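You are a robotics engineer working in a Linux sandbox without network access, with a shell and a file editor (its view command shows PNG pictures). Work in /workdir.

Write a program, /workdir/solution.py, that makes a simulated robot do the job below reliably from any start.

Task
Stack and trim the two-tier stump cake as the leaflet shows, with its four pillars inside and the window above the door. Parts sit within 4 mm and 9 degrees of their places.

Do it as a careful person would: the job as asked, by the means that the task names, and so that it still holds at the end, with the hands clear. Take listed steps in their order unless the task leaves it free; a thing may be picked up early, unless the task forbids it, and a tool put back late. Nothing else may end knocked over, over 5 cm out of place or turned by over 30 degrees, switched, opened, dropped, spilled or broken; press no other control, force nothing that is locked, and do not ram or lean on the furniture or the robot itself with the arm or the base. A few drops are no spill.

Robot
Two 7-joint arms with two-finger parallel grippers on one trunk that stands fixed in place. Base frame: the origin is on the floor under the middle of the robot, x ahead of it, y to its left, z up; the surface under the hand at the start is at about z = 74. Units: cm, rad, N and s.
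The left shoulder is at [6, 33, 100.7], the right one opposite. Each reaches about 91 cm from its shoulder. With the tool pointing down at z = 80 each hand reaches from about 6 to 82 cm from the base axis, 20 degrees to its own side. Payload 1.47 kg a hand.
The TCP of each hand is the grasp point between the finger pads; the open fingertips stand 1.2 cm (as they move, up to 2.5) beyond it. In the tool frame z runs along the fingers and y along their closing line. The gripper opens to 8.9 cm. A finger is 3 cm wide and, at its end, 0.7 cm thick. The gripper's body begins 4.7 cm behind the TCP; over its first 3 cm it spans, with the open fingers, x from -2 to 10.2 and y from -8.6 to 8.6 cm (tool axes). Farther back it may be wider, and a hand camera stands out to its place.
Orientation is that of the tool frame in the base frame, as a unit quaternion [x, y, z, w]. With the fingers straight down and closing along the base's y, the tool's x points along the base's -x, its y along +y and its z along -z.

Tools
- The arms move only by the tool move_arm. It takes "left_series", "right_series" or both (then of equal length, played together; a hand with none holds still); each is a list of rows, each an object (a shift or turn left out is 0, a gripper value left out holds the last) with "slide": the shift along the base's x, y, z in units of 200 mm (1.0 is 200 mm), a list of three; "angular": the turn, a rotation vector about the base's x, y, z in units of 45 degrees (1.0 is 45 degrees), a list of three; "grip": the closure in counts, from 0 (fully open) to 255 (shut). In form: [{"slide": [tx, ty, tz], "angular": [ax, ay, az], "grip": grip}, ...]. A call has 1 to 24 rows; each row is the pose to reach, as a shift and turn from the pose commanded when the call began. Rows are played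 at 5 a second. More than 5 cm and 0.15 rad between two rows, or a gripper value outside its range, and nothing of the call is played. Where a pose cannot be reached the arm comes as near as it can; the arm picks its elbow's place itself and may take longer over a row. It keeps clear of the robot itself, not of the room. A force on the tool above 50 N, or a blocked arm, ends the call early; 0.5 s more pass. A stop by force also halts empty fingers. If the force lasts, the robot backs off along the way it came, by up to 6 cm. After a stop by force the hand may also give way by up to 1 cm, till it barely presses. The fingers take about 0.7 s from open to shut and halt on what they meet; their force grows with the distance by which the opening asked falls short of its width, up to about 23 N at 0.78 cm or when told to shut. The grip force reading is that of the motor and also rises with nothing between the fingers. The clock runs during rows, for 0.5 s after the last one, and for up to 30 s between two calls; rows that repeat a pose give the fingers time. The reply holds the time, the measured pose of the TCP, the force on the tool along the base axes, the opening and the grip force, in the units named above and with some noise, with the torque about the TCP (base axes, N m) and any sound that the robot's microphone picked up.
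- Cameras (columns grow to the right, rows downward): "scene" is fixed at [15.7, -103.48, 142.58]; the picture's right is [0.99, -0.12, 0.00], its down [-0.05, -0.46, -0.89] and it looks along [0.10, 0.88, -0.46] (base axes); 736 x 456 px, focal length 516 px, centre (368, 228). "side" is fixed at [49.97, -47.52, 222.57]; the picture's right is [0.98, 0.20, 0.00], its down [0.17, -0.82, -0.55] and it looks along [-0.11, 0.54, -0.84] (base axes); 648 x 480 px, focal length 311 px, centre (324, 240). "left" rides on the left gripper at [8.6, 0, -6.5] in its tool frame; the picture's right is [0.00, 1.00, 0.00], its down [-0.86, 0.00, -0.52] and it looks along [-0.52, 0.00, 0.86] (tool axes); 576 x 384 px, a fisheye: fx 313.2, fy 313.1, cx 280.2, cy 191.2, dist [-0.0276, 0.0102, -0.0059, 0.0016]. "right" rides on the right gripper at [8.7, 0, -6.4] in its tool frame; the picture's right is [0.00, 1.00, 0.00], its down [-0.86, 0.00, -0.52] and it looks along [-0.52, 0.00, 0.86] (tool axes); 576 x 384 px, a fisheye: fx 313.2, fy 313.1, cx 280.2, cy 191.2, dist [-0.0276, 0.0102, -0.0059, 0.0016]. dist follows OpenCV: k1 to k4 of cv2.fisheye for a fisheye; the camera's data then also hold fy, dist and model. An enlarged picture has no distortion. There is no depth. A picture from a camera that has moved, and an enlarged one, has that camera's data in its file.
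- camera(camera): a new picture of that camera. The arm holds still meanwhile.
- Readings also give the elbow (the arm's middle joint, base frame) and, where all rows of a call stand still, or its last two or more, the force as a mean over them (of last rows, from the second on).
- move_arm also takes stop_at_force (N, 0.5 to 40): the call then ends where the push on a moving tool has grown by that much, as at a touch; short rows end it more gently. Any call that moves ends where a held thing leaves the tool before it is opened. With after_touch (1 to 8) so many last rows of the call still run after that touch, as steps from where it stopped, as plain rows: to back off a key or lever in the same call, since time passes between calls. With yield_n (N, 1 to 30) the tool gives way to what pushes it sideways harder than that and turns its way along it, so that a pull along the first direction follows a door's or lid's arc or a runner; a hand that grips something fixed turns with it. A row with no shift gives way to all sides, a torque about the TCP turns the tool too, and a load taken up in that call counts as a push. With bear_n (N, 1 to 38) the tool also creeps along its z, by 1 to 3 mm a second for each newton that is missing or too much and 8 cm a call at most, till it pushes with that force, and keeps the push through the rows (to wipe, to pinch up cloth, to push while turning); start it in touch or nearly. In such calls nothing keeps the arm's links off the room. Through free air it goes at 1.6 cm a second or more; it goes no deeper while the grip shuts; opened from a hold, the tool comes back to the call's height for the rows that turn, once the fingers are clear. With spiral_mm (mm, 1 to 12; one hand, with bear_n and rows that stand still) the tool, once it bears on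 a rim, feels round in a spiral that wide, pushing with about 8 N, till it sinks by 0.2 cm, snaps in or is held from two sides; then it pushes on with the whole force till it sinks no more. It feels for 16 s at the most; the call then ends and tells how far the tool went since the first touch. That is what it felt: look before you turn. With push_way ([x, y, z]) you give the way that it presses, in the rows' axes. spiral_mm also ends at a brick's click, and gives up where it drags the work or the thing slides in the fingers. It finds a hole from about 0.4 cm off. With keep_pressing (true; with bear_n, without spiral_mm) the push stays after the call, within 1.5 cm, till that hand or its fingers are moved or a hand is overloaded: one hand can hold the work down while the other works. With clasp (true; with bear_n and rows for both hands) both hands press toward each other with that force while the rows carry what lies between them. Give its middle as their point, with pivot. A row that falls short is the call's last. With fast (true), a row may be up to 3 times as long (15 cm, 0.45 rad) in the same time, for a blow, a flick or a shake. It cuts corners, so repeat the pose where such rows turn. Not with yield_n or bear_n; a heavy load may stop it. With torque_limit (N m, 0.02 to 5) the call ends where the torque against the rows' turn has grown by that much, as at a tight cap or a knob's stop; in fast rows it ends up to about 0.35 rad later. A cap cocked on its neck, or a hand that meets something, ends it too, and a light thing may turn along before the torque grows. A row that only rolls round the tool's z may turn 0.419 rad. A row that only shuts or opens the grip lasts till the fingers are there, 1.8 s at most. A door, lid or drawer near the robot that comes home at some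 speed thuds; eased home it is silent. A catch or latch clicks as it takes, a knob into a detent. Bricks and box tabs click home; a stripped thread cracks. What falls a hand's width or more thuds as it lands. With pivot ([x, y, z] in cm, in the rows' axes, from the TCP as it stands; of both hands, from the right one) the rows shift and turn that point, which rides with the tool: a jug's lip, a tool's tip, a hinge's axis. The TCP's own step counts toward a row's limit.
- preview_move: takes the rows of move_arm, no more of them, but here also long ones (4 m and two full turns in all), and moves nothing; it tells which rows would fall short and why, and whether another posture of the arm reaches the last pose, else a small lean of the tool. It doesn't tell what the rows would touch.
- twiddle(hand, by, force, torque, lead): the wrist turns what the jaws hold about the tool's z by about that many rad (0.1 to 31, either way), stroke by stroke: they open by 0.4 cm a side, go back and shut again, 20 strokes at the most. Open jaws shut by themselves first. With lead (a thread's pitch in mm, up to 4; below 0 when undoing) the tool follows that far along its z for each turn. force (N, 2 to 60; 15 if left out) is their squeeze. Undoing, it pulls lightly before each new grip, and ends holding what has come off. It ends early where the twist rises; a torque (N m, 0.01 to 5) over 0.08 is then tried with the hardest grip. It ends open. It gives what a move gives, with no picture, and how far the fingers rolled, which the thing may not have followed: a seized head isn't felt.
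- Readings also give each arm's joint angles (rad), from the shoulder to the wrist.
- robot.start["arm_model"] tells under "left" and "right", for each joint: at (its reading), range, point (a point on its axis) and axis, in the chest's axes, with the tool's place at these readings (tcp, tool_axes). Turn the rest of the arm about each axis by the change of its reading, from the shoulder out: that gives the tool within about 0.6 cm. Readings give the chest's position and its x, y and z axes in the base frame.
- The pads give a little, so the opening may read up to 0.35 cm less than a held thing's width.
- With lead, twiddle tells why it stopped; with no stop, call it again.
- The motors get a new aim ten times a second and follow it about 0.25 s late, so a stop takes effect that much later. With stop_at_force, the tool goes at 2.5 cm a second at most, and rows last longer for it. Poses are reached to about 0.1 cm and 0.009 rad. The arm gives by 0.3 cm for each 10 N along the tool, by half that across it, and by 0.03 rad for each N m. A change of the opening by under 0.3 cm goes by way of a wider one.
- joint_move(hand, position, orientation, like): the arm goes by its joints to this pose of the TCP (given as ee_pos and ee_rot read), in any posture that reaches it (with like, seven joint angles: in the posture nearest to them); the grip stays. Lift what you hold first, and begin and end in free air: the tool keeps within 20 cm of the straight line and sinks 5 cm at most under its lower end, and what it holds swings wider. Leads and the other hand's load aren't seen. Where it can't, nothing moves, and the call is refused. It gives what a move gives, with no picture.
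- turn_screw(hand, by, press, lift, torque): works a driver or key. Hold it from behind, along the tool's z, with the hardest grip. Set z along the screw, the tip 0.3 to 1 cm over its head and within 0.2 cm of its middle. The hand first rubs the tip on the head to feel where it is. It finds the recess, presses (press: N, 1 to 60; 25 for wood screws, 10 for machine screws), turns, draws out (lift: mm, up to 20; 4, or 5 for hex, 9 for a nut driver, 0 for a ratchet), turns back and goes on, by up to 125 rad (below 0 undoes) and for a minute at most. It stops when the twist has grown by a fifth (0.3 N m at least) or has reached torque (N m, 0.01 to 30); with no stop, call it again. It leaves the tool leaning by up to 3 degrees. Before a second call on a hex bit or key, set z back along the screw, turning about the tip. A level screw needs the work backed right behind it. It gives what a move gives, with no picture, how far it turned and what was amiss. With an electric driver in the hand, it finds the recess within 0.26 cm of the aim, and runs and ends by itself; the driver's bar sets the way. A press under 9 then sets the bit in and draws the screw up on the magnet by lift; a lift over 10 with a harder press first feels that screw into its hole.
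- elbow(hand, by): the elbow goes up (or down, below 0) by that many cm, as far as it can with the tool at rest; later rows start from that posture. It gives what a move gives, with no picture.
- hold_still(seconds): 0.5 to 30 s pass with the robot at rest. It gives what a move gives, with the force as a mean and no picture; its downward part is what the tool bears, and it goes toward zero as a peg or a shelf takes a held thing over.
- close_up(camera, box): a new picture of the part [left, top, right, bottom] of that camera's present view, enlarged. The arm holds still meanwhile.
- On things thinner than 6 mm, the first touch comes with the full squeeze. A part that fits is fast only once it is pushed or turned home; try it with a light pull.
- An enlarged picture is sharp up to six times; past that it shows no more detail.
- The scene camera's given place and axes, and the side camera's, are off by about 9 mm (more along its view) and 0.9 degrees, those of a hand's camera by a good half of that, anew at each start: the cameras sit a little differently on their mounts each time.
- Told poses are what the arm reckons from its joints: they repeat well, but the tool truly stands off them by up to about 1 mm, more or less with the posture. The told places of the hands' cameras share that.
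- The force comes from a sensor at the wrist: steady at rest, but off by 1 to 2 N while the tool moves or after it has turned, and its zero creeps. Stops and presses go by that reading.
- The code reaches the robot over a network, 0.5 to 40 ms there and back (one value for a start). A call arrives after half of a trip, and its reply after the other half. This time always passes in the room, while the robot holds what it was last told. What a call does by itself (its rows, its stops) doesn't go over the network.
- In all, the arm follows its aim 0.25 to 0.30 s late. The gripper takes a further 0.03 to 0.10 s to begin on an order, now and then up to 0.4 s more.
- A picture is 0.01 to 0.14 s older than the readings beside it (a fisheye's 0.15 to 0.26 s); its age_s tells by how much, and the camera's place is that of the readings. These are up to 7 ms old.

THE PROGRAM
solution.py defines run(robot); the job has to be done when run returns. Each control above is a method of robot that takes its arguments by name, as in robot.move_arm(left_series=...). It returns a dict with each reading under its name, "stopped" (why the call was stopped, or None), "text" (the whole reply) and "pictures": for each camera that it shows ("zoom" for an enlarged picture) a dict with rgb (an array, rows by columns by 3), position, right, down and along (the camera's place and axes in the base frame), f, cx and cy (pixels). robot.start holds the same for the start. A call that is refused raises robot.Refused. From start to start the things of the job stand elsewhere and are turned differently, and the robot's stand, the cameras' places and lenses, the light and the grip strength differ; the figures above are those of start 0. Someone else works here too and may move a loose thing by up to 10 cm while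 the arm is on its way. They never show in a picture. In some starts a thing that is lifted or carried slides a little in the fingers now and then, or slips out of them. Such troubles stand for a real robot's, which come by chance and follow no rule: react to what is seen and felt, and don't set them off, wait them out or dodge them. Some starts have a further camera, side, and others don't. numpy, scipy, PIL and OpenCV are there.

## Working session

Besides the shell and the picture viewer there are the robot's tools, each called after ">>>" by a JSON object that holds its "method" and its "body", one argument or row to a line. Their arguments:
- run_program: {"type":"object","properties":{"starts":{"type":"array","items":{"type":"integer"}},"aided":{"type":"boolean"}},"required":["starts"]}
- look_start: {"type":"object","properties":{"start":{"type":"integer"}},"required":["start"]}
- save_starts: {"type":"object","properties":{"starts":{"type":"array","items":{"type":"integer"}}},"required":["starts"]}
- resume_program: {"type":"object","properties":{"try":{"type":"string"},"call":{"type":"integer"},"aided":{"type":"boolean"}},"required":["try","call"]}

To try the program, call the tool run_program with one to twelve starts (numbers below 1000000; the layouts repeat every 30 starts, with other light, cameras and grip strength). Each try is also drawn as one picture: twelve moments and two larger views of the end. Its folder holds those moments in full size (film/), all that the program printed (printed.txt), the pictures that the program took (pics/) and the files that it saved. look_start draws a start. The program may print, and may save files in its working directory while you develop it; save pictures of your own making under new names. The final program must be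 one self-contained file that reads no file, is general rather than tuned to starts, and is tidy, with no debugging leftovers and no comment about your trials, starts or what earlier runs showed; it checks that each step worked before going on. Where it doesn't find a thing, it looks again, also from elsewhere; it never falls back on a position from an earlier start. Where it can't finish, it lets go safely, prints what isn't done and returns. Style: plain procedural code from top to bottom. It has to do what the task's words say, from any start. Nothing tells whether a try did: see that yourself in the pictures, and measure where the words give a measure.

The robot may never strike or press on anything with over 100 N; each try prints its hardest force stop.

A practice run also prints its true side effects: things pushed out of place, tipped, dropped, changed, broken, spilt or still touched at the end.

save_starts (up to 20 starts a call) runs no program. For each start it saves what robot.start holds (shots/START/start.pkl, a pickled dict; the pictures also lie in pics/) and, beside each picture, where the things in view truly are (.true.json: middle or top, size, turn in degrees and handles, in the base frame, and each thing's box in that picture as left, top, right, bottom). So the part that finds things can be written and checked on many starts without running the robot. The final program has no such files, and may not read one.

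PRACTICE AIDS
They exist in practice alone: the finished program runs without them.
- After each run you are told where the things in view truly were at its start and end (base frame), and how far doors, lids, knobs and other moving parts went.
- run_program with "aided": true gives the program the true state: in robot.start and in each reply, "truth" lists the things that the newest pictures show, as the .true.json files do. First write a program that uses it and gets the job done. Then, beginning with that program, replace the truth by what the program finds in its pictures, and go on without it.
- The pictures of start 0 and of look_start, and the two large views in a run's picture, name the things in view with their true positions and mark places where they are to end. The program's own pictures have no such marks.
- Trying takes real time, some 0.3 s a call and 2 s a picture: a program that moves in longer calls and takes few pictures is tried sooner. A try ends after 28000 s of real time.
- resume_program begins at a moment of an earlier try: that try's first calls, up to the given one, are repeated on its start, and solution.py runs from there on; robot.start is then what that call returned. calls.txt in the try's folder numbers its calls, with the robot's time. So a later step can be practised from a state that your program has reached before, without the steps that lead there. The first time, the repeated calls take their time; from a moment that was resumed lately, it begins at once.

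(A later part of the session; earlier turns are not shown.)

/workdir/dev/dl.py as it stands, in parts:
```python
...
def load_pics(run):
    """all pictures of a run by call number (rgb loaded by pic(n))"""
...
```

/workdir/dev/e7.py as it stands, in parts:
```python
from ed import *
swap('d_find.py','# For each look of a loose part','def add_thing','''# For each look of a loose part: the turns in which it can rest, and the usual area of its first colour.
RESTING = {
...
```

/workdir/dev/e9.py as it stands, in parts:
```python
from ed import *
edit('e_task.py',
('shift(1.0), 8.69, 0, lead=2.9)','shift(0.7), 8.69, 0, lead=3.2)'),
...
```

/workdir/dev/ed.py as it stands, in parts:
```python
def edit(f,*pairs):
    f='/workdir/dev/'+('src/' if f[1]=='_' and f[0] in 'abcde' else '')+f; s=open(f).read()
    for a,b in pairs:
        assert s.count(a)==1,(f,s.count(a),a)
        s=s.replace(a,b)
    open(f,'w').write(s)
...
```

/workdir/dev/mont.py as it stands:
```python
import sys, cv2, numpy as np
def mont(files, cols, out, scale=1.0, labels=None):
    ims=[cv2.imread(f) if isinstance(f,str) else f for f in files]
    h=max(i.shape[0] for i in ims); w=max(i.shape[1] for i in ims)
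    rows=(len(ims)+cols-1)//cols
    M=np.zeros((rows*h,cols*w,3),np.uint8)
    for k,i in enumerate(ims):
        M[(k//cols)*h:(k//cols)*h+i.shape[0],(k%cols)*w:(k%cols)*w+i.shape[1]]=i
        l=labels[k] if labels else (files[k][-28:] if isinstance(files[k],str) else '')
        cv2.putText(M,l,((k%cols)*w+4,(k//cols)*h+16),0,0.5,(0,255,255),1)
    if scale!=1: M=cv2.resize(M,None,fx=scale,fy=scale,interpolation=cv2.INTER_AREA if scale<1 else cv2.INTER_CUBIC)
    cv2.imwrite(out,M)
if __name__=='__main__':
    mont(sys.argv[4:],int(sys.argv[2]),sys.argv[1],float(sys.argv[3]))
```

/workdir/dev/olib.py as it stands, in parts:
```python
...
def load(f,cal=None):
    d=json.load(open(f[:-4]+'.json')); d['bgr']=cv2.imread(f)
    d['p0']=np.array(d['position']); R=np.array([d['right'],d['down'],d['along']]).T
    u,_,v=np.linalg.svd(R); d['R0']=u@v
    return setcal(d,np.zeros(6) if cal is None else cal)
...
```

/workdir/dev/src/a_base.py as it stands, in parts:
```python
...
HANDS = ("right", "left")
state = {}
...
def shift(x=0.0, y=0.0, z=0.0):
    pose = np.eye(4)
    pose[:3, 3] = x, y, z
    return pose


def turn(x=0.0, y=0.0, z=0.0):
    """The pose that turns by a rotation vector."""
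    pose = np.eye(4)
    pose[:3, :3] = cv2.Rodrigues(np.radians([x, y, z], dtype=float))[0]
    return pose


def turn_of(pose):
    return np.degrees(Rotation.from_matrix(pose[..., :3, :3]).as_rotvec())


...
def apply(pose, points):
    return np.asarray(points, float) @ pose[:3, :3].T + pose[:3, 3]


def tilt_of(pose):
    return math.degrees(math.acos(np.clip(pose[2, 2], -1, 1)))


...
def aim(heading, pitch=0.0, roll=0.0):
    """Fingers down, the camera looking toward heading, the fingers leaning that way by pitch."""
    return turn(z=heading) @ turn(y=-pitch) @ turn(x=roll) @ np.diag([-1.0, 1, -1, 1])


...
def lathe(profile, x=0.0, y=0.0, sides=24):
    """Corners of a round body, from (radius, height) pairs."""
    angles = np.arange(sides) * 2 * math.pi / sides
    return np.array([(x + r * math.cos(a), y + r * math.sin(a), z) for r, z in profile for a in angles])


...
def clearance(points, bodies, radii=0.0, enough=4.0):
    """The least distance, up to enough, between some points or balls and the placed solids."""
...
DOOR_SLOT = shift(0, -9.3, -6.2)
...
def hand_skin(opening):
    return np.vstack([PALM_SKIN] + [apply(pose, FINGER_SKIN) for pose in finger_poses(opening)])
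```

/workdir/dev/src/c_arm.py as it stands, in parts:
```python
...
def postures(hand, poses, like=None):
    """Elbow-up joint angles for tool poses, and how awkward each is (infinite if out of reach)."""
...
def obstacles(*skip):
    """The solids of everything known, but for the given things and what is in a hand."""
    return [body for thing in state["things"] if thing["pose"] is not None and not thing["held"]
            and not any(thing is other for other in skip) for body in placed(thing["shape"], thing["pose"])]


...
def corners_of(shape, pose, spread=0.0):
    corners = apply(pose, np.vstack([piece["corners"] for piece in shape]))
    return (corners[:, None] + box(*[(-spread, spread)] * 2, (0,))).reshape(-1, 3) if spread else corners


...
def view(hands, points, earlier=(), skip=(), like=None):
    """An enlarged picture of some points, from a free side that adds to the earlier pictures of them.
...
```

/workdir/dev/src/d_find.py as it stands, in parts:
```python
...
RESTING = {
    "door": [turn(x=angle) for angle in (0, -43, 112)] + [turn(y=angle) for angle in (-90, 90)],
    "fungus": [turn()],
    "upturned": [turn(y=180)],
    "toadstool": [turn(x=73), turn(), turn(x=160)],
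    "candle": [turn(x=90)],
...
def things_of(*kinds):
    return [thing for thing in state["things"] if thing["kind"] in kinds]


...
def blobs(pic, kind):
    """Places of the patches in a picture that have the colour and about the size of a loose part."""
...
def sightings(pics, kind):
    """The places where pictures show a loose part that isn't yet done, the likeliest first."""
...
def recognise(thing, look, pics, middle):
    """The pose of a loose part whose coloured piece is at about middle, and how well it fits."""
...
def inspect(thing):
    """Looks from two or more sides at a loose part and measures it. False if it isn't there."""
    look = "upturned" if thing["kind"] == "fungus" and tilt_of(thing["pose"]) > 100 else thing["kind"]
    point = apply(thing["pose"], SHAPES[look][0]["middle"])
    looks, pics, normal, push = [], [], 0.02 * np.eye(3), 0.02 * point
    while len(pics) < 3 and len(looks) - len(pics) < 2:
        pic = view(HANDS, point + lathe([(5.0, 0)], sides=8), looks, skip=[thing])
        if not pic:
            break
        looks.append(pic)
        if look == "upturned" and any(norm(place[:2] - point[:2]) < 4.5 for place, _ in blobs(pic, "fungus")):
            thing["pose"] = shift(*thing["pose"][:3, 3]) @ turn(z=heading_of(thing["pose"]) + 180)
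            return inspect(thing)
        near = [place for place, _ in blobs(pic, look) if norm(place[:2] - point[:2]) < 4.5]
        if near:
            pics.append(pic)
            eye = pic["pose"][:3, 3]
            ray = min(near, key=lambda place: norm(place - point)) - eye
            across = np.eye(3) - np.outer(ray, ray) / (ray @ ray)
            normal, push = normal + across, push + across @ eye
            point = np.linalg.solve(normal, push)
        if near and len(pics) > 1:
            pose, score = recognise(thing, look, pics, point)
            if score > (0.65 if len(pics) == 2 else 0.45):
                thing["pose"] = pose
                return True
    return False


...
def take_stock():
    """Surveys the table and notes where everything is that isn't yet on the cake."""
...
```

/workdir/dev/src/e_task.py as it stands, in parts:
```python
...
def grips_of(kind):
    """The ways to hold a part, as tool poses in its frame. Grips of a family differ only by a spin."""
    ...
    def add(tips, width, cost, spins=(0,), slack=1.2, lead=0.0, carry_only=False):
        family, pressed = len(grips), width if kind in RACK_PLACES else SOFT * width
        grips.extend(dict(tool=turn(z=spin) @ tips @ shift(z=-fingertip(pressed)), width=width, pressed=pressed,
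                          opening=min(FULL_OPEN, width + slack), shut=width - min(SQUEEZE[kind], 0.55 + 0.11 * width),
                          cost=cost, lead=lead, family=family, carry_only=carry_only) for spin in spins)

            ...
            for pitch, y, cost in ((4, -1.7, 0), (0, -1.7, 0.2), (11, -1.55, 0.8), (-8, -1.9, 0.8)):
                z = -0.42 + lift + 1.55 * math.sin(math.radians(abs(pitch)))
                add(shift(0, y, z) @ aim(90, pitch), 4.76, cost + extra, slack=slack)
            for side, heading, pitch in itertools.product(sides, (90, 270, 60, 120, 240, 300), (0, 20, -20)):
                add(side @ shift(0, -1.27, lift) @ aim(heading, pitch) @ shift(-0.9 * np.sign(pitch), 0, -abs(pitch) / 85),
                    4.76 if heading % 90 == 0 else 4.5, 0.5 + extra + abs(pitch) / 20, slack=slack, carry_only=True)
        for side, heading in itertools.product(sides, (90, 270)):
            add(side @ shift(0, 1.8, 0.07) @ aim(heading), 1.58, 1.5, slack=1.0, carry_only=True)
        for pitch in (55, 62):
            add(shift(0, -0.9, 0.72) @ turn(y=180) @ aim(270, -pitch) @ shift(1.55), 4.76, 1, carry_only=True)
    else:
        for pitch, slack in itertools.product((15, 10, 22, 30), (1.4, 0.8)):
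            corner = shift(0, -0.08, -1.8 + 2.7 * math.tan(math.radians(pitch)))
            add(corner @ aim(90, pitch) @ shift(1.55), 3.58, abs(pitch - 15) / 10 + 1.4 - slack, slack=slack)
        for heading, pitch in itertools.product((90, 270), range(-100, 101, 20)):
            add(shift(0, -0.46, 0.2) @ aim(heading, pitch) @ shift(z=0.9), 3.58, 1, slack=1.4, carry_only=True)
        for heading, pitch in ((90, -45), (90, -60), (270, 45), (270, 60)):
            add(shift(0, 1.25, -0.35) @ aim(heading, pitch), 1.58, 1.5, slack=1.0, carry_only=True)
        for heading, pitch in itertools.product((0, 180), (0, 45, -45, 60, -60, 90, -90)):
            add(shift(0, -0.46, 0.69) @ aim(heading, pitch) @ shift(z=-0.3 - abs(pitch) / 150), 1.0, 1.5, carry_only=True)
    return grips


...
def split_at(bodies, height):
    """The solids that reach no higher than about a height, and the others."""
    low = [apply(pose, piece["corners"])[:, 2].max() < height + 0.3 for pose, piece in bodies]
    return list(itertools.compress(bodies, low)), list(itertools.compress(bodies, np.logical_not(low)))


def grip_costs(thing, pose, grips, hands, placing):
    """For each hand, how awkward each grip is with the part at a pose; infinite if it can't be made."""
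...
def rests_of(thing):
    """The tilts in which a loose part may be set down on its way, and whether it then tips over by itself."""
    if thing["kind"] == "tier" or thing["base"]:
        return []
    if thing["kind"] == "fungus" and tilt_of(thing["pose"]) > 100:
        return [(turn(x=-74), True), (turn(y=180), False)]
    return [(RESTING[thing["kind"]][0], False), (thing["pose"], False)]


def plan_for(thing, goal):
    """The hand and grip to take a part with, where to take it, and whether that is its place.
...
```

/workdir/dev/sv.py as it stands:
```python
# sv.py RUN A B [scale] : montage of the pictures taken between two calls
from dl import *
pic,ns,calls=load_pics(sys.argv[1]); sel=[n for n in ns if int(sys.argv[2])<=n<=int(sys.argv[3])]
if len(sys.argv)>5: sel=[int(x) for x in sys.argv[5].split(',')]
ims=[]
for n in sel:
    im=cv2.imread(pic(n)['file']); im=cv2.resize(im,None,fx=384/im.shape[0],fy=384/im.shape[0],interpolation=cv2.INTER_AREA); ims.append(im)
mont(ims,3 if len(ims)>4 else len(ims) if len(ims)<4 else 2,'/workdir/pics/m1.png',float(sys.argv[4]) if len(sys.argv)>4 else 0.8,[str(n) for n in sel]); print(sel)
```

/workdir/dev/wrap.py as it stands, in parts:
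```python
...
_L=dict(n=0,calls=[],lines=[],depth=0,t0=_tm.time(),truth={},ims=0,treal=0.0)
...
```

```bash
cd /workdir/dev; cat src/c_arm.py
```

```text
# ---------------------------------------------------------------- the arms

def call(control, **arguments):
    reply = getattr(state["robot"], control)(**arguments)
    state["readings"].update(reply)
    return reply


def drift(hand, joints, bias):
    """The change from a hand's told pose to its true one, if its joints read off by some degrees."""
    true, told = forward(hand, np.array([joints + np.radians(bias), joints]))[0]
    return true @ inv(told)


def tool_of(hand):
    told = shift(*state["readings"][hand + "_ee_pos"])
    told[:3, :3] = Rotation.from_quat(state["readings"][hand + "_ee_rot"]).as_matrix()
    return drift(hand, joints_of(hand), state["bias"][hand]) @ told


def joints_of(hand):
    return np.array(state["readings"][hand + "_joint angles"], float)


def opening_of(hand):
    return float(np.clip(state["readings"][hand + "_opening"], 0, FULL_OPEN))


def read_arm(start, hand):
    """The arm's joints as screws in the base frame."""
    model, chest = start["arm_model"][hand], shift(*start["chest position"])
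    chest[:3, :3] = np.transpose(start["chest axes"])
    axes = np.array(model["axis"]) @ chest[:3, :3].T
    axes /= norm(axes, axis=1, keepdims=True)
    points, screws, tool = apply(chest, model["point"]), np.zeros((7, 4, 4)), shift(*model["tcp"])
    screws[:, :3, :3] = [np.cross(np.eye(3), axis) for axis in axes]
    screws[:, :3, 3] = np.cross(points, axes)
    tool[:3, :3] = Rotation.from_matrix(np.transpose(model["tool_axes"])).as_matrix()
    return dict(axes=axes, points=points, screws=screws, tool=chest @ tool,
                at=np.array(model["at"]), limits=np.array(model["range"]).T)


def forward(hand, joints):
    """Tool poses, joint places and joint axes for rows of joint angles."""
    arm = state["arm"][hand]
    pose, points, axes = np.tile(np.eye(4), (len(joints), 1, 1)), [], []
    for k, screw in enumerate(arm["screws"]):
        points.append(pose[:, :3, :3] @ arm["points"][k] + pose[:, :3, 3])
        axes.append(pose[:, :3, :3] @ arm["axes"][k])
        angle = (joints[:, k] - arm["at"][k])[:, None, None]
        pose = pose @ (np.eye(4) + np.sin(angle) * screw + (1 - np.cos(angle)) * (screw @ screw))
    return pose @ arm["tool"], np.stack(points, 1), np.stack(axes, 1)


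def postures(hand, poses, like=None):
    """Elbow-up joint angles for tool poses, and how awkward each is (infinite if out of reach)."""
    arm, poses = state["arm"][hand], np.array(poses)
    low, high = arm["limits"]
    joints = np.tile([0, 0, 0, 1.8, 0, 1.5, 0] if like is None else like, (len(poses), 1))
    if like is None:
        wrist = poses[:, :3, 3] - 20 * poses[:, :3, 2] - arm["points"][0]
        joints[:, 0] = np.arctan2(wrist[:, 1], np.maximum(wrist[:, 0], 5)) * np.sign(arm["axes"][0, 2])
    rest, ease = joints.copy(), np.array([0.1, 0, 1, 0, 0.1, 0, 0])
    for step in range(36):
        tools, points, axes = forward(hand, joints)
        rolling = step > 12 or like is not None
        error = np.hstack([(poses[:, :3, 3] - tools[:, :3, 3]) / 30,
                           np.radians(turn_of(poses @ inv(tools))) if rolling
                           else np.cross(tools[:, :3, 2], poses[:, :3, 2])])
        if step == 12 and like is None:
            joints[:, 6] += np.radians(turn_of(poses @ inv(tools)) * axes[:, 6]).sum(1)
            joints[:, 6] = (joints[:, 6] + math.pi) % (2 * math.pi) - math.pi
            continue
        slopes = np.concatenate([np.cross(axes, tools[:, None, :3, 3] - points) / 30, axes], 2)
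        inward = np.clip(joints, low + 0.35, high - 0.35) - joints
        firm = 1e4 if step > 20 else 300
        normal = firm * slopes @ slopes.transpose(0, 2, 1) + np.eye(7) * (ease + 8 * (inward != 0) + 1.5)[:, None]
        push = firm * (slopes @ error[..., None])[..., 0] + ease * (rest - joints) + 8 * inward
        change = np.linalg.solve(normal, push[..., None])[..., 0]
        joints = joints + change / np.maximum(1, abs(change).max(1, keepdims=True) / 0.35)
    margin = np.minimum(joints - low, high - joints).min(1)
    agility = np.linalg.svd(slopes, compute_uv=False)[:, -1]
    cost = 0.5 * abs(joints[:, 2]) + 6 * np.maximum(0, 0.4 - margin) + 15 * np.maximum(0, 0.25 - agility)
    return joints, np.where((norm(error, axis=1) < 0.005) & (margin > 0.12) & (agility > 0.06), cost, np.inf)


def obstacles(*skip):
    """The solids of everything known, but for the given things and what is in a hand."""
    return [body for thing in state["things"] if thing["pose"] is not None and not thing["held"]
            and not any(thing is other for other in skip) for body in placed(thing["shape"], thing["pose"])]


def arm_clearance(hand, joints, bodies):
    """Least distance from the forearm and wrist, taken as rows of balls, to the solids."""
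    tools, points, _ = forward(hand, np.atleast_2d(joints))
    balls = [points[:, 3] + (points[:, 5] - points[:, 3]) * k for k in (0, 0.25, 0.5, 0.75, 1)]
    balls += [points[:, 6]] + [tools[:, :3, 3] - back * tools[:, :3, 2] for back in (17, 21, 25)]
    return clearance(np.vstack(balls), bodies, np.repeat([6.5] * 4 + [7.0, 5.0, 4.5, 4.5, 4.5], len(tools)))


def carried_skin(hand):
    """Points on a hand as it is now, and on what it holds, in the tool's frame."""
    held = [apply(thing["held"][1], skin(piece, 1.0)) for thing in load_of(hand) for piece in thing["shape"]]
    return np.vstack([hand_skin(opening_of(hand))] + held)


def between(start, end, spacing=2.0):
    """Poses along the straight move from one pose to another."""
    move, spin = end[:3, 3] - start[:3, 3], turn_of(end @ inv(start))
    count = max(1, math.ceil(norm(move) / spacing), math.ceil(norm(spin) / spacing / 4))
    return [shift(*(start[:3, 3] + move * k / count)) @ turn(*(spin * k / count)) @ shift(*-start[:3, 3]) @ start
            for k in range(count + 1)]


def all_clear(poses, points, bodies, margin):
    return all(clearance(apply(pose, points), bodies, enough=margin) >= margin for pose in poses)


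def play(hand, rows, **options):
    """Plays rows of (shift, turn) from the present pose. False if a touch or anything else stopped them."""
    rows = [dict(slide=(move / 20).tolist(), angular=(spin / 45).tolist()) for move, spin in rows]
    try:
        return not call("move_arm", **{hand + "_series": rows}, **options)["stopped"]
    except state["robot"].Refused:
        return False


def slide(hand, goal, step=4.0, guard=None, settle=0):
    """Moves the tool straight, step cm a row, and rests for some rows. False if it was stopped.

    With guard, it stops where it meets that force.
    """
    here = tool_of(hand)
    move, spin = goal[:3, 3] - here[:3, 3], turn_of(goal @ inv(here))
    count = max(1, math.ceil(norm(move) / step), math.ceil(norm(spin) / 7))
    for done in range(0, count, 20):
        shares = [k / count for k in range(1, min(20, count - done) + 1)]
        shares += shares[-1:] * (settle if done + 20 >= count else 0)
        if not play(hand, [(move * share, spin * share) for share in shares], **({"stop_at_force": guard} if guard else {})):
            return False
    return True


def set_opening(hand, opening):
    call("move_arm", **{hand + "_series": [{"grip": round(255 * (1 - np.clip(opening / FULL_OPEN, 0, 1)))}] * 2})


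def load_of(hand):
    return [thing for thing in state["things"] if thing["held"] and thing["held"][0] == hand]


def arrived(hand, goal):
    error = inv(goal) @ tool_of(hand)
    return norm(error[:3, 3]) < 0.4 and norm(turn_of(error)) < 2


def ways_out(hand, pose, joints, points, bodies):
    """The (length, pose, joints) of free places above a pose, some nearer the middle of the arm's reach."""
    outward, margin = pose[:2, 3] - state["arm"][hand]["points"][0, :2], min(1.5, clearance(apply(pose, points), bodies) - 0.3)
    inward = outward / norm(outward) * np.clip(45 - norm(outward), -14, 9)
    moves = [(0, 0, 6), (0, 0, 12), (*inward / 2, 8), (0, 0, 19), (*inward, 19)]
    ends = [shift(*move) @ pose for move in moves]
    return [(0, pose, joints)] + [(norm(move), end, angles) for move, end, angles, cost
                                  in zip(moves, ends, *postures(hand, ends, joints))
                                  if cost < np.inf and all_clear(between(pose, end), points, bodies, margin)]


def stations(hand, first, last, length, angle):
    """Joint angles and tool poses on the way between two postures, at most length and angle apart."""
    path = np.linspace(first, last, 200)
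    poses = forward(hand, path)[0]
    progress = np.cumsum(np.maximum(norm(np.diff(poses[:, :3, 3], axis=0), axis=1) / length,
                                    norm(turn_of(poses[1:] @ inv(poses[:-1])), axis=1) / angle))
    marks = np.linspace(0, progress[-1], math.floor(progress[-1]) + 2)[1:]
    picks = 1 + np.searchsorted(progress, marks).clip(0, 198)
    return path[picks], poses[picks]


def glide(hand, first, last):
    """Leads the tool gently along the path that it takes between two postures."""
    poses = stations(hand, first, last, 2.5, 6)[1]
    for done in range(0, len(poses), 24):
        here = tool_of(hand)
        if not play(hand, [(pose[:3, 3] - here[:3, 3], turn_of(pose @ inv(here))) for pose in poses[done:done + 24]]):
            return False
    return True


def swing(hand, first, last):
    """Takes the arm by its joints between two postures, in hops so short that it keeps to that path."""
    for joints, pose in zip(*stations(hand, first, last, 32, 150)):
        try:
            if call("joint_move", hand=hand, position=pose[:3, 3].tolist(), like=joints.tolist(),
                    orientation=Rotation.from_matrix(pose[:3, :3]).as_quat().tolist())["stopped"]:
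                return False
        except state["robot"].Refused:
            return glide(hand, joints_of(hand), last)
    return True


def free_move(hand, goal):
    """Takes the hand to a pose through free air, lifting it on the way as needed. False if it isn't there."""
    here, points, step = tool_of(hand), carried_skin(hand), 2.0 if load_of(hand) else 4.0
    bodies = obstacles() + placed(PALM, tool_of(HANDS[1 - HANDS.index(hand)]))
    margin = min([1.5] + [clearance(apply(pose, points), bodies) - 0.3 for pose in (here, goal)])
    (joints,), (cost,) = postures(hand, [goal])
    if cost == np.inf:
        return False
    if abs(joints - joints_of(hand)).max() < 0.4 and all_clear(between(here, goal, 1.0), points, bodies, margin):
        if not slide(hand, goal, step, settle=2):
            return False
        if arrived(hand, goal):
            return True
    routes = itertools.product(ways_out(hand, tool_of(hand), joints_of(hand), points, bodies),
                               ways_out(hand, goal, joints, points, bodies))
    for (rise, up, first), (_, down, last) in sorted(routes, key=lambda route: route[0][0] + route[1][0]):
        path = np.linspace(first, last, 3 + int(abs(first - last).max() / 0.07))
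        if arm_clearance(hand, path, bodies) > 1 and all_clear(forward(hand, path)[0], points, bodies, 2.5):
            return ((not rise or slide(hand, up, step)) and (glide if load_of(hand) else swing)(hand, first, last)
                    and norm((tool_of(hand) - down)[:3, 3]) < 2 and slide(hand, goal, step, settle=2) and arrived(hand, goal))
    return False


def park(hand):
    """Takes an idle hand up to its own side, out of the other's way."""
    side = 1 if hand == "left" else -1
    spots = [shift(33, 50 * side, 112) @ aim(heading) for heading in (-40 * side, -90 * side, 180, 90 * side)]
    if norm(tool_of(hand)[:3, 3] - spots[0][:3, 3]) > 3:
        roll = abs(postures(hand, spots)[0][:, 6] - joints_of(hand)[6])
        any(free_move(hand, spots[k]) for k in np.argsort(roll))


def travel(hand, goal):
    park(HANDS[1 - HANDS.index(hand)])
    return free_move(hand, goal)


# ---------------------------------------------------------------- looking with a hand camera

def snap(hand):
    return read_picture(hand, call("camera", camera=hand)["pictures"][hand])


def zoom(hand, points):
    """An enlarged picture of some points, or a plain one if they don't fit into it."""
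    view = dict(state["first"][hand], pose=tool_of(hand) @ LENS @ state["mount"][hand])
    size = np.array(view["rgb"].shape[1::-1])
    pixels = project(view, points).clip(0, size)
    side = max(96, np.ptp(pixels, axis=0).max() + 24)
    if side > size[1] - 20:
        return snap(hand)
    corner = ((pixels.min(0) + pixels.max(0) - side) / 2).clip(0, size - side)
    reply = call("close_up", camera=hand, box=[int(v) for v in np.r_[corner, corner + side]])
    return read_picture(hand, reply["pictures"]["zoom"])


def corners_of(shape, pose, spread=0.0):
    corners = apply(pose, np.vstack([piece["corners"] for piece in shape]))
    return (corners[:, None] + box(*[(-spread, spread)] * 2, (0,))).reshape(-1, 3) if spread else corners


def viewpoint(target, distance, heading, pitch, roll=0.0, off=19.0):
    """The tool pose that shows a point from a distance, off degrees from the way the fingers point."""
    sight = np.array([-math.sin(math.radians(off)), 0, math.cos(math.radians(off))])
    return shift(*target) @ aim(heading, pitch, roll) @ shift(*(-distance * sight - LENS[:3, 3]))


def go_to_best(hands, choices):
    """Takes a hand to the cheapest of some (cost, pose) choices that is in free air. Returns that hand."""
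    ranked, bodies = [], obstacles()
    for hand in hands:
        joints, costs = postures(hand, [pose for _, pose in choices])
        costs += 0.5 * abs(joints - joints_of(hand)).max(1) + [cost for cost, _ in choices]
        ranked += [(costs[k], hand, k, joints[k]) for k in np.flatnonzero(costs < np.inf)]
    tries = 0
    for _, hand, k, joints in sorted(ranked, key=lambda entry: entry[0]):
        if all_clear([choices[k][1]], carried_skin(hand), bodies, 3) and arm_clearance(hand, joints, bodies) > 2:
            if travel(hand, choices[k][1]):
                return hand
            tries += 1
            if tries == 6:
                break
    return None


def view(hands, points, earlier=(), skip=(), like=None):
    """An enlarged picture of some points, from a free side that adds to the earlier pictures of them.

    With like, a hand that is turned as in that pose is preferred.
    """
    middle, bodies, choices = (points.min(0) + points.max(0)) / 2, obstacles(*skip), []
    nearest = max(19, 3 * norm(points - middle, axis=1).max())
    sights = [(middle - pic["pose"][:3, 3]) / norm(middle - pic["pose"][:3, 3]) for pic in earlier]
    probes = points[::max(1, len(points) // 24)]
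    loads = [thing for thing in state["things"] if thing["held"]]
    for heading, pitch, farther in itertools.product(range(0, 360, 30), (-15, 5, 22), (0, 8, 16)):
        pose = viewpoint(middle, nearest + farther, heading, pitch, off=11 if loads else 19)
        eye = apply(pose, LENS[:3, 3])
        lengths = norm(probes - eye, axis=1)
        load = [body for thing in loads for body in placed(thing["shape"], pose @ thing["held"][1])]
        pic = dict(state["first"][hands[0]], pose=pose @ LENS)
        hidden = np.mean((cast(bodies + load, eye, (probes - eye) / lengths[:, None])[1] < lengths - 1.5)
                         | ~within(pic, project(pic, probes), 12))
        apart = min([norm((middle - eye) / norm(middle - eye) - sight) for sight in sights], default=1)
        turned = 0 if like is None else norm(turn_of(pose @ inv(like))) / 25
        choices.append((8 * hidden + 6 * max(0, 0.7 - apart) + farther / 12 + abs(pitch - 5) / 30 + turned, pose))
    hand = go_to_best(hands, choices)
    return zoom(hand, points) if hand else None
```

```bash
cd /workdir/dev; python sv.py 029_start104 257 264 1.0; ls /workdir/runs/029_start104/ | grep -E "f02(5|6)"
```

```text
[259, 263]
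f0252_rec8.jpg
f0256_grasp+.jpg
f0263_rec9.jpg
```

View /workdir/pics/m1.png

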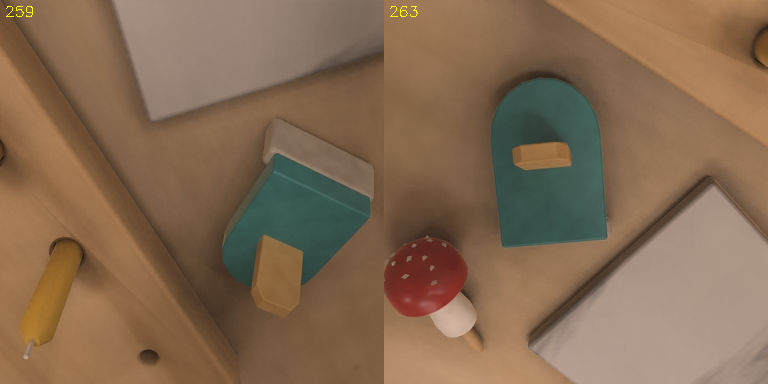

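```bash
cd /workdir/dev; cat > t48.py <<'E'
from dl import *
step,n0,s=pickle.load(open('/workdir/runs/029_start104/state_0701.pkl','rb')); state.update(s)
th=things_of('door')[0]
print(th['pose'],th['misses'],th['moves'])
for t in state['things']:
    if t['pose'] is not None: print(t['kind'],t['pose'][:3,3].round(1),t['rough'],t['done'])
G=grips_of('door')
c=grip_costs(th,th['pose'],G,HANDS,False)
unsure = [other for other in state["things"] if other["kind"] == "board" or other["rough"]]
below, firm = split_at(obstacles(th, *unsure), corners_of(th["shape"], th['pose'])[:, 2].min())
for k,g in enumerate(G):
    tool=th['pose']@g['tool']; lean=180-tilt_of(tool)
    if lean>75: continue
    opened=hand_skin(g['opening'])
    pts=np.vstack([apply(tool,hand_skin(g['pressed'])),apply(tool,opened)])
    st=[tool@shift(0,0,-b) for b in(0,3.5,7)]+[shift(z=6)@tool]
    allp=np.vstack([pts]+[apply(x,opened) for x in st])
    print(k,g['width'],'lean %.0f floor %.2f gap %.2f'%(lean,clearance(pts,below,enough=1),clearance(allp,firm,enough=2)),c['left'][k].round(1),c['right'][k].round(1),postures('left',[tool])[1])
t=time.time(); print(plan_for(th,things_of('cake')[0]['pose']@DOOR_SLOT),time.time()-t)
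E
OMP_NUM_THREADS=1 python t48.py
```

```text
[[-0.591  0.324  0.739 58.663]
 [ 0.806  0.199  0.557 39.697]
 [ 0.034  0.925 -0.379 75.802]
 [ 0.     0.     0.     1.   ]] [None, None, None, None, None, None, None, None, None, None, None, None, None, None, None, None] 1
cake [62.6  4.9 84.2] False False
room [80.1  4.4 74. ] False False
rack [67.7 33.  74. ] False False
pillar [66.8  6.9 75.2] False True
pillar [66.8  2.8 75.2] False True
pillar [62.6  7.  75.2] False True
pillar [62.7  2.8 75.2] False True
candle [64.8 35.9 74.5] False False
candle [64.9 31.9 74.5] False False
candle [64.9 27.9 74.5] False False
tier [64.7  5.  84.4] False True
ring [ 70.6 -19.6  74. ] False False
door [58.7 39.7 75.8] True True
fungus [44.4 15.5 74.7] True False
fungus [ 47.4 -13.8  75.5] True False
fungus [ 43.8 -25.3  74.7] True False
toadstool [85.5 32.1 74. ] True False
toadstool [50.7 39.5 74.7] True False
board [54.6 30.4 74. ] False False
board [ 52.1 -22.9  74. ] False False
8 3.58 lean 12 floor 0.02 gap -0.29 inf inf [0.003]
9 3.58 lean 32 floor -0.36 gap -0.32 inf inf [0.006]
10 3.58 lean 52 floor -2.47 gap -0.92 inf inf [inf]
11 3.58 lean 72 floor -2.42 gap -1.40 inf inf [inf]
26 3.58 lean 72 floor -1.42 gap -1.40 inf inf [inf]
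27 3.58 lean 52 floor -0.54 gap -0.92 inf inf [inf]
28 3.58 lean 32 floor -0.36 gap -0.32 inf inf [0.546]
29 3.58 lean 12 floor 0.02 gap -0.29 inf inf [0.319]
30 1.58 lean 67 floor -2.45 gap -0.12 inf inf [inf]
31 1.58 lean 52 floor -0.26 gap 0.30 inf inf [inf]
32 1.58 lean 67 floor 1.00 gap -0.12 inf inf [inf]
33 1.58 lean 52 floor 1.00 gap 0.30 inf inf [inf]
None 5.84788703918457
```

```bash
cd /workdir/runs; awk '$1>=575 && $1<=700' 029_start98/log.txt | cut -c1-200 | grep -v " fit " | head -70
```

```text
 580   941    recognise -> fungus [39.09, -25.9, 74.65] h-29.4 t0.3 0.91 n2
 580   941  plan_for -> left fam1 c2.7 final True w6.0 pick [38.26, -27.37, 76.55] h-119.4 t179.7 put [50.89, -1.05, 82.86] h-135.6 t180.0
 594   964  grasp -> True open 4.48 gf 12.8 at [39.09, -25.9, 74.65] h-29.3 t0.2 ERR [-0.07, -0.11, 0.1] yaw -29/-29 tilt 0/0
 599   972   measure_base -> True ERR [-0.17, -0.1, 0.08] yaw -91/-91 tilt 0/0
 602   976   measure_held -> True ERR [-0.02, -0.12, 0.11] yaw -45/-45 tilt 0/0
 605   981   feel_in -> in at [0.07, -2.21, -0.02, 0.1, -0.0, -0.2]
 607   986    stop touch 3 [50.93, -1.01, 82.85] F [-0.7, -0.7, -0.1]
 607   986   push_home -> True end [0.01, 0.11, -0.03, -0.0, 0.0, 0.3]
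 610   989  sits -> home [0.01, 0.02, -0.02, 2.4, 0.0, -0.4] ERR [-0.1, -0.08, 0.08] yaw -46/-46 tilt 2/3
 610   989 fit_part === fungus
 624  1007    recognise -> upturned [54.08, -3.01, 74.86] h69.6 t167.7 0.48 n2
 632  1021   inspect -> FALSE
 640  1030    recognise -> upturned [67.89, 20.33, 80.09] h-92.1 t149.6 0.16 n2
 643  1036    recognise -> upturned [64.09, 20.85, 79.08] h69.2 t154.4 0.12 n3
 643  1036   inspect -> FALSE
 665  1067    inspect -> FALSE
 665  1067   inspect -> FALSE
 678  1086   inspect -> FALSE
 678  1086   take_stock 
 699  1109    find_tier -> tier [57.53, 6.6, 84.38] h-78.7 t0.0 0.35
 699  1109    find_rack -> [64.94, 34.11, 74.03] h-86.5 t0.0
 699  1109    find_boards -> [('[48.6, 28.81, 74.03] h71.0 t0.0', [10.2, 10.1]), ('[47.96, -22.37, 74.03] h89.2 t0.0', [24.2, 10.2])]
 699  1109    recognise -> fungus [43.59, -3.04, 75.16] h82.6 t17.1 0.13 n2
 699  1109    recognise -> upturned [61.56, 33.43, 76.66] h-65.1 t155.6 0.20 n2
 699  1109    recognise -> upturned [71.16, 0.39, 77.08] h-109.2 t174.8 0.15 n2
 699  1109    recognise -> upturned [66.55, -5.06, 75.7] h-117.5 t152.2 0.24 n1
 699  1109    recognise -> toadstool [41.47, 26.42, 75.46] h-39.4 t85.6 0.53 n4
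 699  1109    recognise -> toadstool [49.46, 26.12, 75.8] h-29.9 t76.6 0.51 n3
```

```bash
cd /workdir/runs; grep -n "INJECT" 029_start98/log.txt | cut -c1-150; awk '$1>=700 && $1<=800' 029_start98/log.txt | cut -c1-200 | grep -v " fit \|find_" | head -30; cd ../dev; python sv.py 029_start98 611 760 0.6
```

```text
110: 233   370      INJECTED drop door [58.65, 6.78, 99.06] h-90.5 t4.9
154: 329   535     INJECTED drop fungus [55.28, 1.6, 94.05] h173.8 t5.7
200: 453   751       INJECTED drop fungus [55.32, 5.4, 98.03] h-12.8 t4.8
 710  1132   inspect -> FALSE
 720  1146   inspect -> FALSE
 732  1161   inspect -> FALSE
 743  1177   inspect -> FALSE
 743  1177   take_stock 
 764  1204    recognise -> fungus [43.18, -3.16, 75.11] h113.3 t10.5 0.13 n2
 764  1204    recognise -> fungus [56.04, -1.87, 83.1] h-65.9 t16.7 0.17 n1
 764  1204    recognise -> upturned [50.65, -1.61, 75.36] h10.7 t162.2 0.22 n2
 764  1204    recognise -> upturned [43.44, -7.3, 74.86] h180.0 t162.7 0.11 n2
 764  1204    recognise -> upturned [66.13, 19.08, 76.5] h-80.4 t138.2 0.19 n1
 764  1204    recognise -> toadstool [41.46, 26.44, 75.45] h-39.0 t85.9 0.54 n4
 764  1204    recognise -> toadstool [49.43, 26.13, 75.8] h-30.1 t76.4 0.52 n4
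 782  1238   inspect -> FALSE
 795  1256   inspect -> FALSE
[613, 621, 624, 632, 637, 640, 643, 648, 657, 660, 662, 665, 667, 675, 678, 681, 684, 687, 693, 696, 699, 703, 706, 710, 717, 720, 728, 732, 735, 743, 746, 749, 752, 758]
```

View /workdir/pics/m1.png

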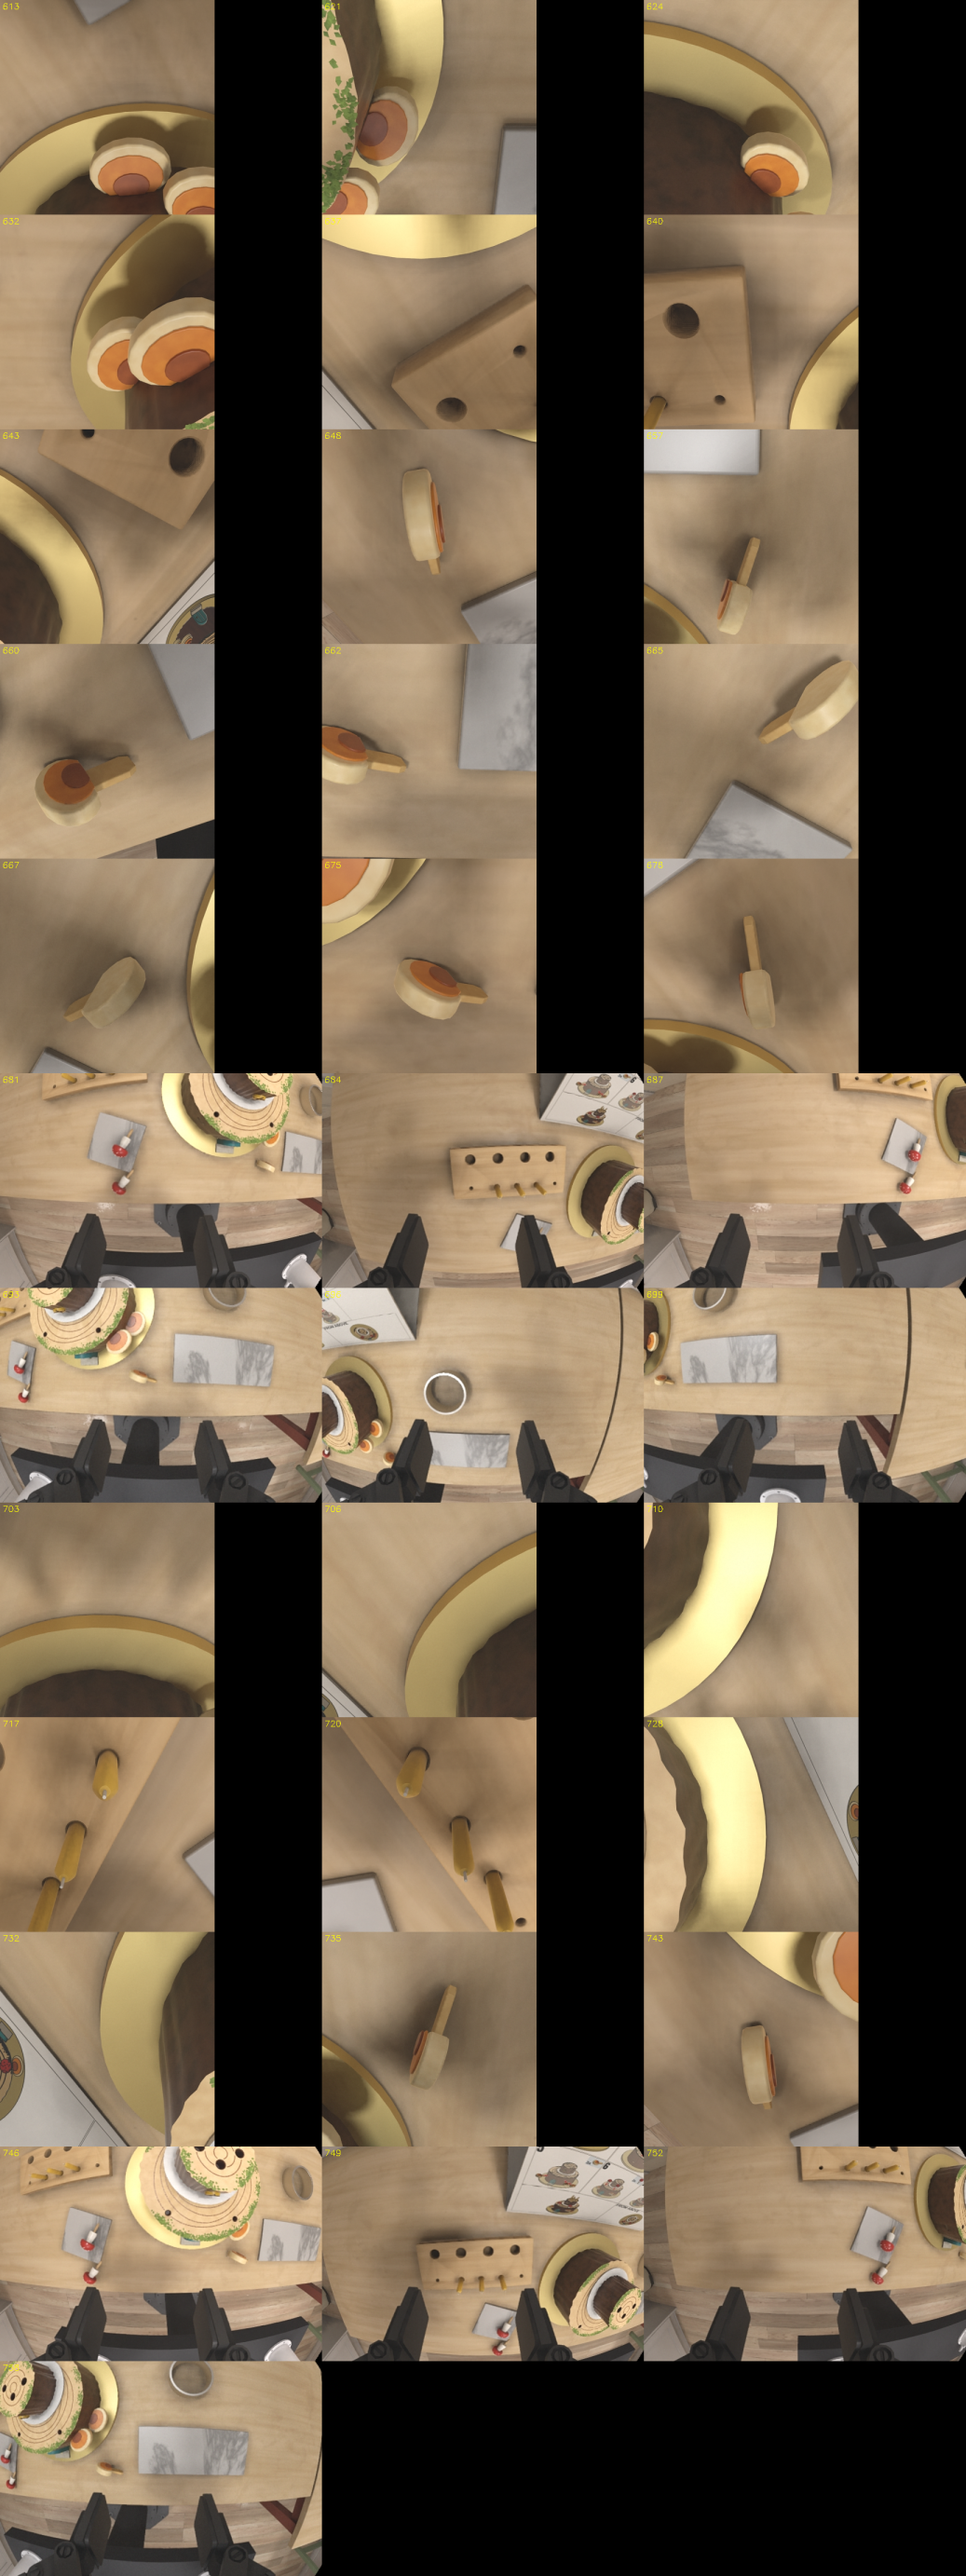

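```bash
cd /workdir/dev; cp -r src old/src_1015; cat ed.py | head -20; cat resume.sh; cat x_mix2.py; python - <<'E'
from ed import *
edit('d_find.py',('''    "fungus": [turn()],''','''    "fungus": [turn()] + [turn(y=90) @ turn(z=angle) for angle in (-26, -154, 90)],'''))
edit('e_task.py',('''        for pitch in (55, 62):
''','''        for on_edge, heading in itertools.product(RESTING["fungus"][1:], (90, 270)):
            add(shift(0, -1.27, 0.16) @ inv(on_edge) @ aim(heading), 1.43, 1.5, carry_only=True)
        for pitch in (55, 62):
'''),
('''        for heading, pitch in ((90, -45), (90, -60), (270, 45), (270, 60)):
            add(shift(0, 1.25, -0.35) @ aim(heading, pitch), 1.58, 1.5, slack=1.0, carry_only=True)
''','''        for side, pitch in itertools.product((1, -1), (45, 60, 90, 110)):
            add(shift(0, 1.25, -0.35) @ aim(90 * side, -pitch * side), 1.58, 1.5, slack=1.0, carry_only=True)
'''),
('''    if thing["kind"] == "fungus" and tilt_of(thing["pose"]) > 100:
        return [(turn(x=-74), True), (turn(y=180), False)]
''','''    if thing["kind"] == "fungus" and tilt_of(thing["pose"]) > 110:
        return [(turn(x=-74), True), (turn(y=180), False)]
    if thing["kind"] == "fungus" and tilt_of(thing["pose"]) > 60:
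        return [(turn(*np.cross(thing["pose"][:3, 2], (0, 0, 40))) @ thing["pose"], True)]
'''))
edit('d_find.py',('''tilt_of(thing["pose"]) > 100 else''','''tilt_of(thing["pose"]) > 110 else'''))
E
OMP_NUM_THREADS=1 python t48.py | tail -12 | cut -c1-200
cat > t49.py <<'E'
from dl import *
step,n0,s=pickle.load(open('/workdir/runs/029_start98/state_0610.pkl','rb')); state.update(s)
pic,ns,calls=load_pics('029_start98')
th=[t for t in things_of('fungus') if not t['done']][0]
for n in (648,657,660,662,665,667,675,678,735,743):
    p=pic(n); print(n,[(b[0].round(1),round(b[1],2)) for b in blobs(p,'fungus')],[(b[0].round(1),round(b[1],2)) for b in blobs(p,'upturned')])
print([t for t in p['truth'] if 'fungus' in t['name']])
for S in ((648,657),(660,662),(660,665),(662,665,667),(675,678),(735,743),(657,660,662)):
    P=[pic(n) for n in S]; B=[b[0] for p in P for b in blobs(p,'fungus') if norm(b[0][:2]-(44,-4))<4.5]
    if B:
        t=time.time(); pose,sc=recognise(th,'fungus',P,np.mean(B,0)); print(S,len(B),apply(pose,(0,-.125,.15)).round(2),round(tilt_of(pose)),pose[2,:3],round(sc,2),time.time()-t)
P=[pic(n) for n in (681,684,687,693,696,699)]
for point in sightings(P,'fungus'):
    sh=[p for p in P if any(norm(point-q)<3.5 for q,_ in blobs(p,'fungus'))]
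    pose,sc=recognise(th,'fungus',sh,point); print(len(sh),apply(pose,(0,-.125,.15)).round(2),round(tilt_of(pose)),round(sc,2))
E
OMP_NUM_THREADS=1 python t49.py | cut -c1-400
```

```text
def edit(f,*pairs):
    f='/workdir/dev/'+('src/' if f[1]=='_' and f[0] in 'abcde' else '')+f; s=open(f).read()
    for a,b in pairs:
        assert s.count(a)==1,(f,s.count(a),a)
        s=s.replace(a,b)
    open(f,'w').write(s)
def swap(f,start,end,new):
    f='/workdir/dev/'+('src/' if f[1]=='_' and f[0] in 'abcde' else '')+f; s=open(f).read(); a=s.index(start); b=s.index(end,a+1) if end else len(s)
    open(f,'w').write(s[:a]+new+s[b:])
#!/bin/bash
# resume.sh STATEFILE [extra.py]
cd /workdir/dev
cat src/*.py wrap.py > ../solution.py; echo "_L['resume']='$(realpath $1)'" >> ../solution.py; [ -n "$2" ] && cat $2 >> ../solution.py
python3 -m py_compile ../solution.py && wc -l ../solution.py
_play0=play
_CNT={}
def play(hand,rows,**o):
    f1,f2=_sys._getframe(1).f_code.co_name,_sys._getframe(2).f_code.co_name
    if (f1=='glide' or f2=='free_move') and load_of(hand) and load_of(hand)[0]['kind'] in TABBED and state['readings'][hand+'_grip_force']>4 and _CNT.get(_L['step'],0)<1:
        if 'rng' not in _L: _L['rng']=np.random.default_rng(int(abs(state['robot'].start['left_ee_pos'][0])*100+state['first']['left']['rgb'].mean()*1000))
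        t=load_of(hand)[0]; near=norm(tool_of(hand)[:2,3]-things_of('cake')[0]['pose'][:2,3])<20
        n=int(_L['rng'].geometric(0.07 if near else 0.02))
        if n<=len(rows):
            _CNT[_L['step']]=1
            _play0(hand,rows[:n]); w=opening_of(hand)
            set_opening(hand,min(8.88,w+1.0)); set_opening(hand,max(0.2,w-0.6))
            _log('INJECTED drop',t['kind'],_ps(tool_of(hand)@t['held'][1])); return False
    return _play0(hand,rows,**o)
_fp1=fit_part
def fit_part(kind,base,seat):
    if kind=='candle': return True
    if not _fp1(kind,base,seat):
        if kind in('pillar','tier'): return False
        t=max((t for t in things_of(kind) if not t['done']),key=lambda t:(t['pose'] is None,len(t['misses']))); t['done']=True; print('SKIPPED',kind)
        if t['pose'] is None: t['pose']=shift(z=-100)
    return True
33 1.58 lean 3 floor 1.00 gap 1.28 1.6 inf [0.]
34 1.58 lean 67 floor 1.00 gap -0.12 inf inf [inf]
35 1.58 lean 52 floor 1.00 gap 0.30 inf inf [inf]
36 1.58 lean 22 floor 1.00 gap 0.80 3.3 inf [0.462]
37 1.58 lean 3 floor 1.00 gap 1.28 1.6 inf [0.]
{'hand': 'left', 'grip': {'tool': array([[ 0.   ,  1.   ,  0.   , -0.   ],
       [-0.342,  0.   , -0.94 ,  3.594],
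       [-0.94 ,  0.   ,  0.342, -1.203],
       [ 0.   ,  0.   ,  0.   ,  1.   ]]), 'width': 1.58, 'pressed': 1.5168, 'opening': 2.58, 'shut': 0.8562000000000001, 'cost': 1.5, 'lead': 0.0, 'family': 37, 'carry_only': True}, 'final': False, '
       [-0.591,  0.324,  0.739, 48.344],
       [ 0.034,  0.925, -0.379, 75.819],
       [ 0.   ,  0.   ,  0.   ,  1.   ]])} 6.443411827087402
648 [] []
657 [] [(array([43.7, -5.7, 75.2]), np.float64(0.55)), (array([49.2, -2. , 76.5]), 1.0)]
660 [(array([44.2, -2.8, 75.2]), np.float64(0.85))] [(array([43.7, -5.9, 75.2]), np.float64(0.88)), (array([43.8, -1.7, 75.2]), np.float64(0.57))]
662 [(array([44.6, -3.3, 75.2]), np.float64(0.6))] [(array([43.5, -6.1, 75.2]), np.float64(0.48))]
665 [] [(array([44.1, -4.2, 75.2]), 1.0)]
667 [] [(array([45.3, -2.4, 75.2]), np.float64(0.41)), (array([43.5, -6. , 75.2]), np.float64(0.41))]
675 [(array([44.6, -3.6, 75.2]), np.float64(0.55))] [(array([50.1, -2.3, 76.5]), np.float64(0.43)), (array([43.9, -4.7, 75.2]), np.float64(0.74))]
678 [] [(array([43.6, -5.9, 75.2]), np.float64(0.53))]
735 [] [(array([43.7, -5.9, 75.2]), np.float64(0.55)), (array([49.5, -1.5, 76.5]), 1.0), (array([46.3,  1.6, 76.4]), np.float64(0.21))]
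743 [] [(array([49.3,  0. , 76.5]), np.float64(0.65))]
[{'name': 'marzipan shelf fungus', 'centre': [52.1, 0.1, 81.0], 'size': [4.8, 5.9, 1.5], 'yaw': -46.0, 'tilt': 3, 'foot_top_z': [80.1, 81.9]}, {'name': 'marzipan shelf fungus', 'centre': [44.4, -4.4, 75.8], 'size': [4.8, 5.9, 1.5], 'yaw': -110.0, 'tilt': 90, 'foot_top_z': [72.4, 79.2]}, {'name': 'marzipan shelf fungus', 'centre': [55.1, -2.0, 78.2], 'size': [4.8, 5.9, 1.5], 'yaw': -24.0, 'tilt': 3
(660, 662) 2 [44.34 -4.48 75.86] 90 [ 0.909 -0.417 -0.002] 0.93 1.0228030681610107
(660, 665) 1 [43.76 -3.89 74.97] 87 [ 0.908 -0.414  0.057] 0.59 0.9825344085693359
(662, 665, 667) 1 [44.91 -2.55 74.82] 85 [-0.824 -0.56   0.084] 0.29 1.2400450706481934
(675, 678) 1 [44.29 -4.48 75.82] 90 [ 0.906 -0.422 -0.005] 0.87 0.9685616493225098
(657, 660, 662) 2 [44.33 -4.47 75.83] 90 [ 0.908 -0.419  0.   ] 0.89 1.285459041595459
2 [44.28 -4.43 75.95] 90 0.31
```

```bash
cd /workdir/dev; python - <<'E'
from ed import *
edit('c_arm.py',('''def view(hands, points, earlier=(), skip=(), like=None):
    """An enlarged picture of some points, from a free side that adds to the earlier pictures of them.

    With like, a hand that is turned as in that pose is preferred.
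''','''def view(hands, points, earlier=(), skip=(), like=None, facing=(0, 0, 1)):
    """An enlarged picture of some points, from a free side that adds to the earlier pictures of them.

    The side that they are facing is preferred and, with like, a hand that is turned as in that pose.
'''),
('''        apart = min([norm((middle - eye) / norm(middle - eye) - sight) for sight in sights], default=1)
        turned = 0 if like is None else norm(turn_of(pose @ inv(like))) / 25
        choices.append((8 * hidden + 6 * max(0, 0.7 - apart) + farther / 12 + abs(pitch - 5) / 30 + turned, pose))
''','''        sight = (middle - eye) / norm(middle - eye)
        apart = min([norm(sight - other) for other in sights], default=1)
        turned = 12 * max(0, 0.5 + sight @ facing) + (0 if like is None else norm(turn_of(pose @ inv(like))) / 25)
        choices.append((8 * hidden + 6 * max(0, 0.7 - apart) + farther / 12 + abs(pitch - 5) / 30 + turned, pose))
'''))
edit('d_find.py',('''        pic = view(HANDS, point + lathe([(5.0, 0)], sides=8), looks, skip=[thing])
''','''        pic = view(HANDS, point + lathe([(5.0, 0)], sides=8), looks, skip=[thing],
                   facing=thing["pose"][:3, 2] if look == "fungus" else (0, 0, 1))
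'''))
E
cat > x_r98.py <<'E'
_fp1=fit_part
def fit_part(kind,base,seat):
    if kind in('candle','toadstool'): return True
    if kind=='fungus' and _L['step']+1>_L['skip']: take_stock()
    return _fp1(kind,base,seat)
E
./resume.sh ../runs/029_start98/state_0610.pkl x_r98.py; sed -n 608,612p ../runs/029_start98/calls.txt | cut -c1-150
```

```text
1948 ../solution.py
608 987.5 s move_arm
609 989.4 s move_arm
610 989.4 s close_up
611 991.0 s joint_move
612 992.1 s move_arm
```

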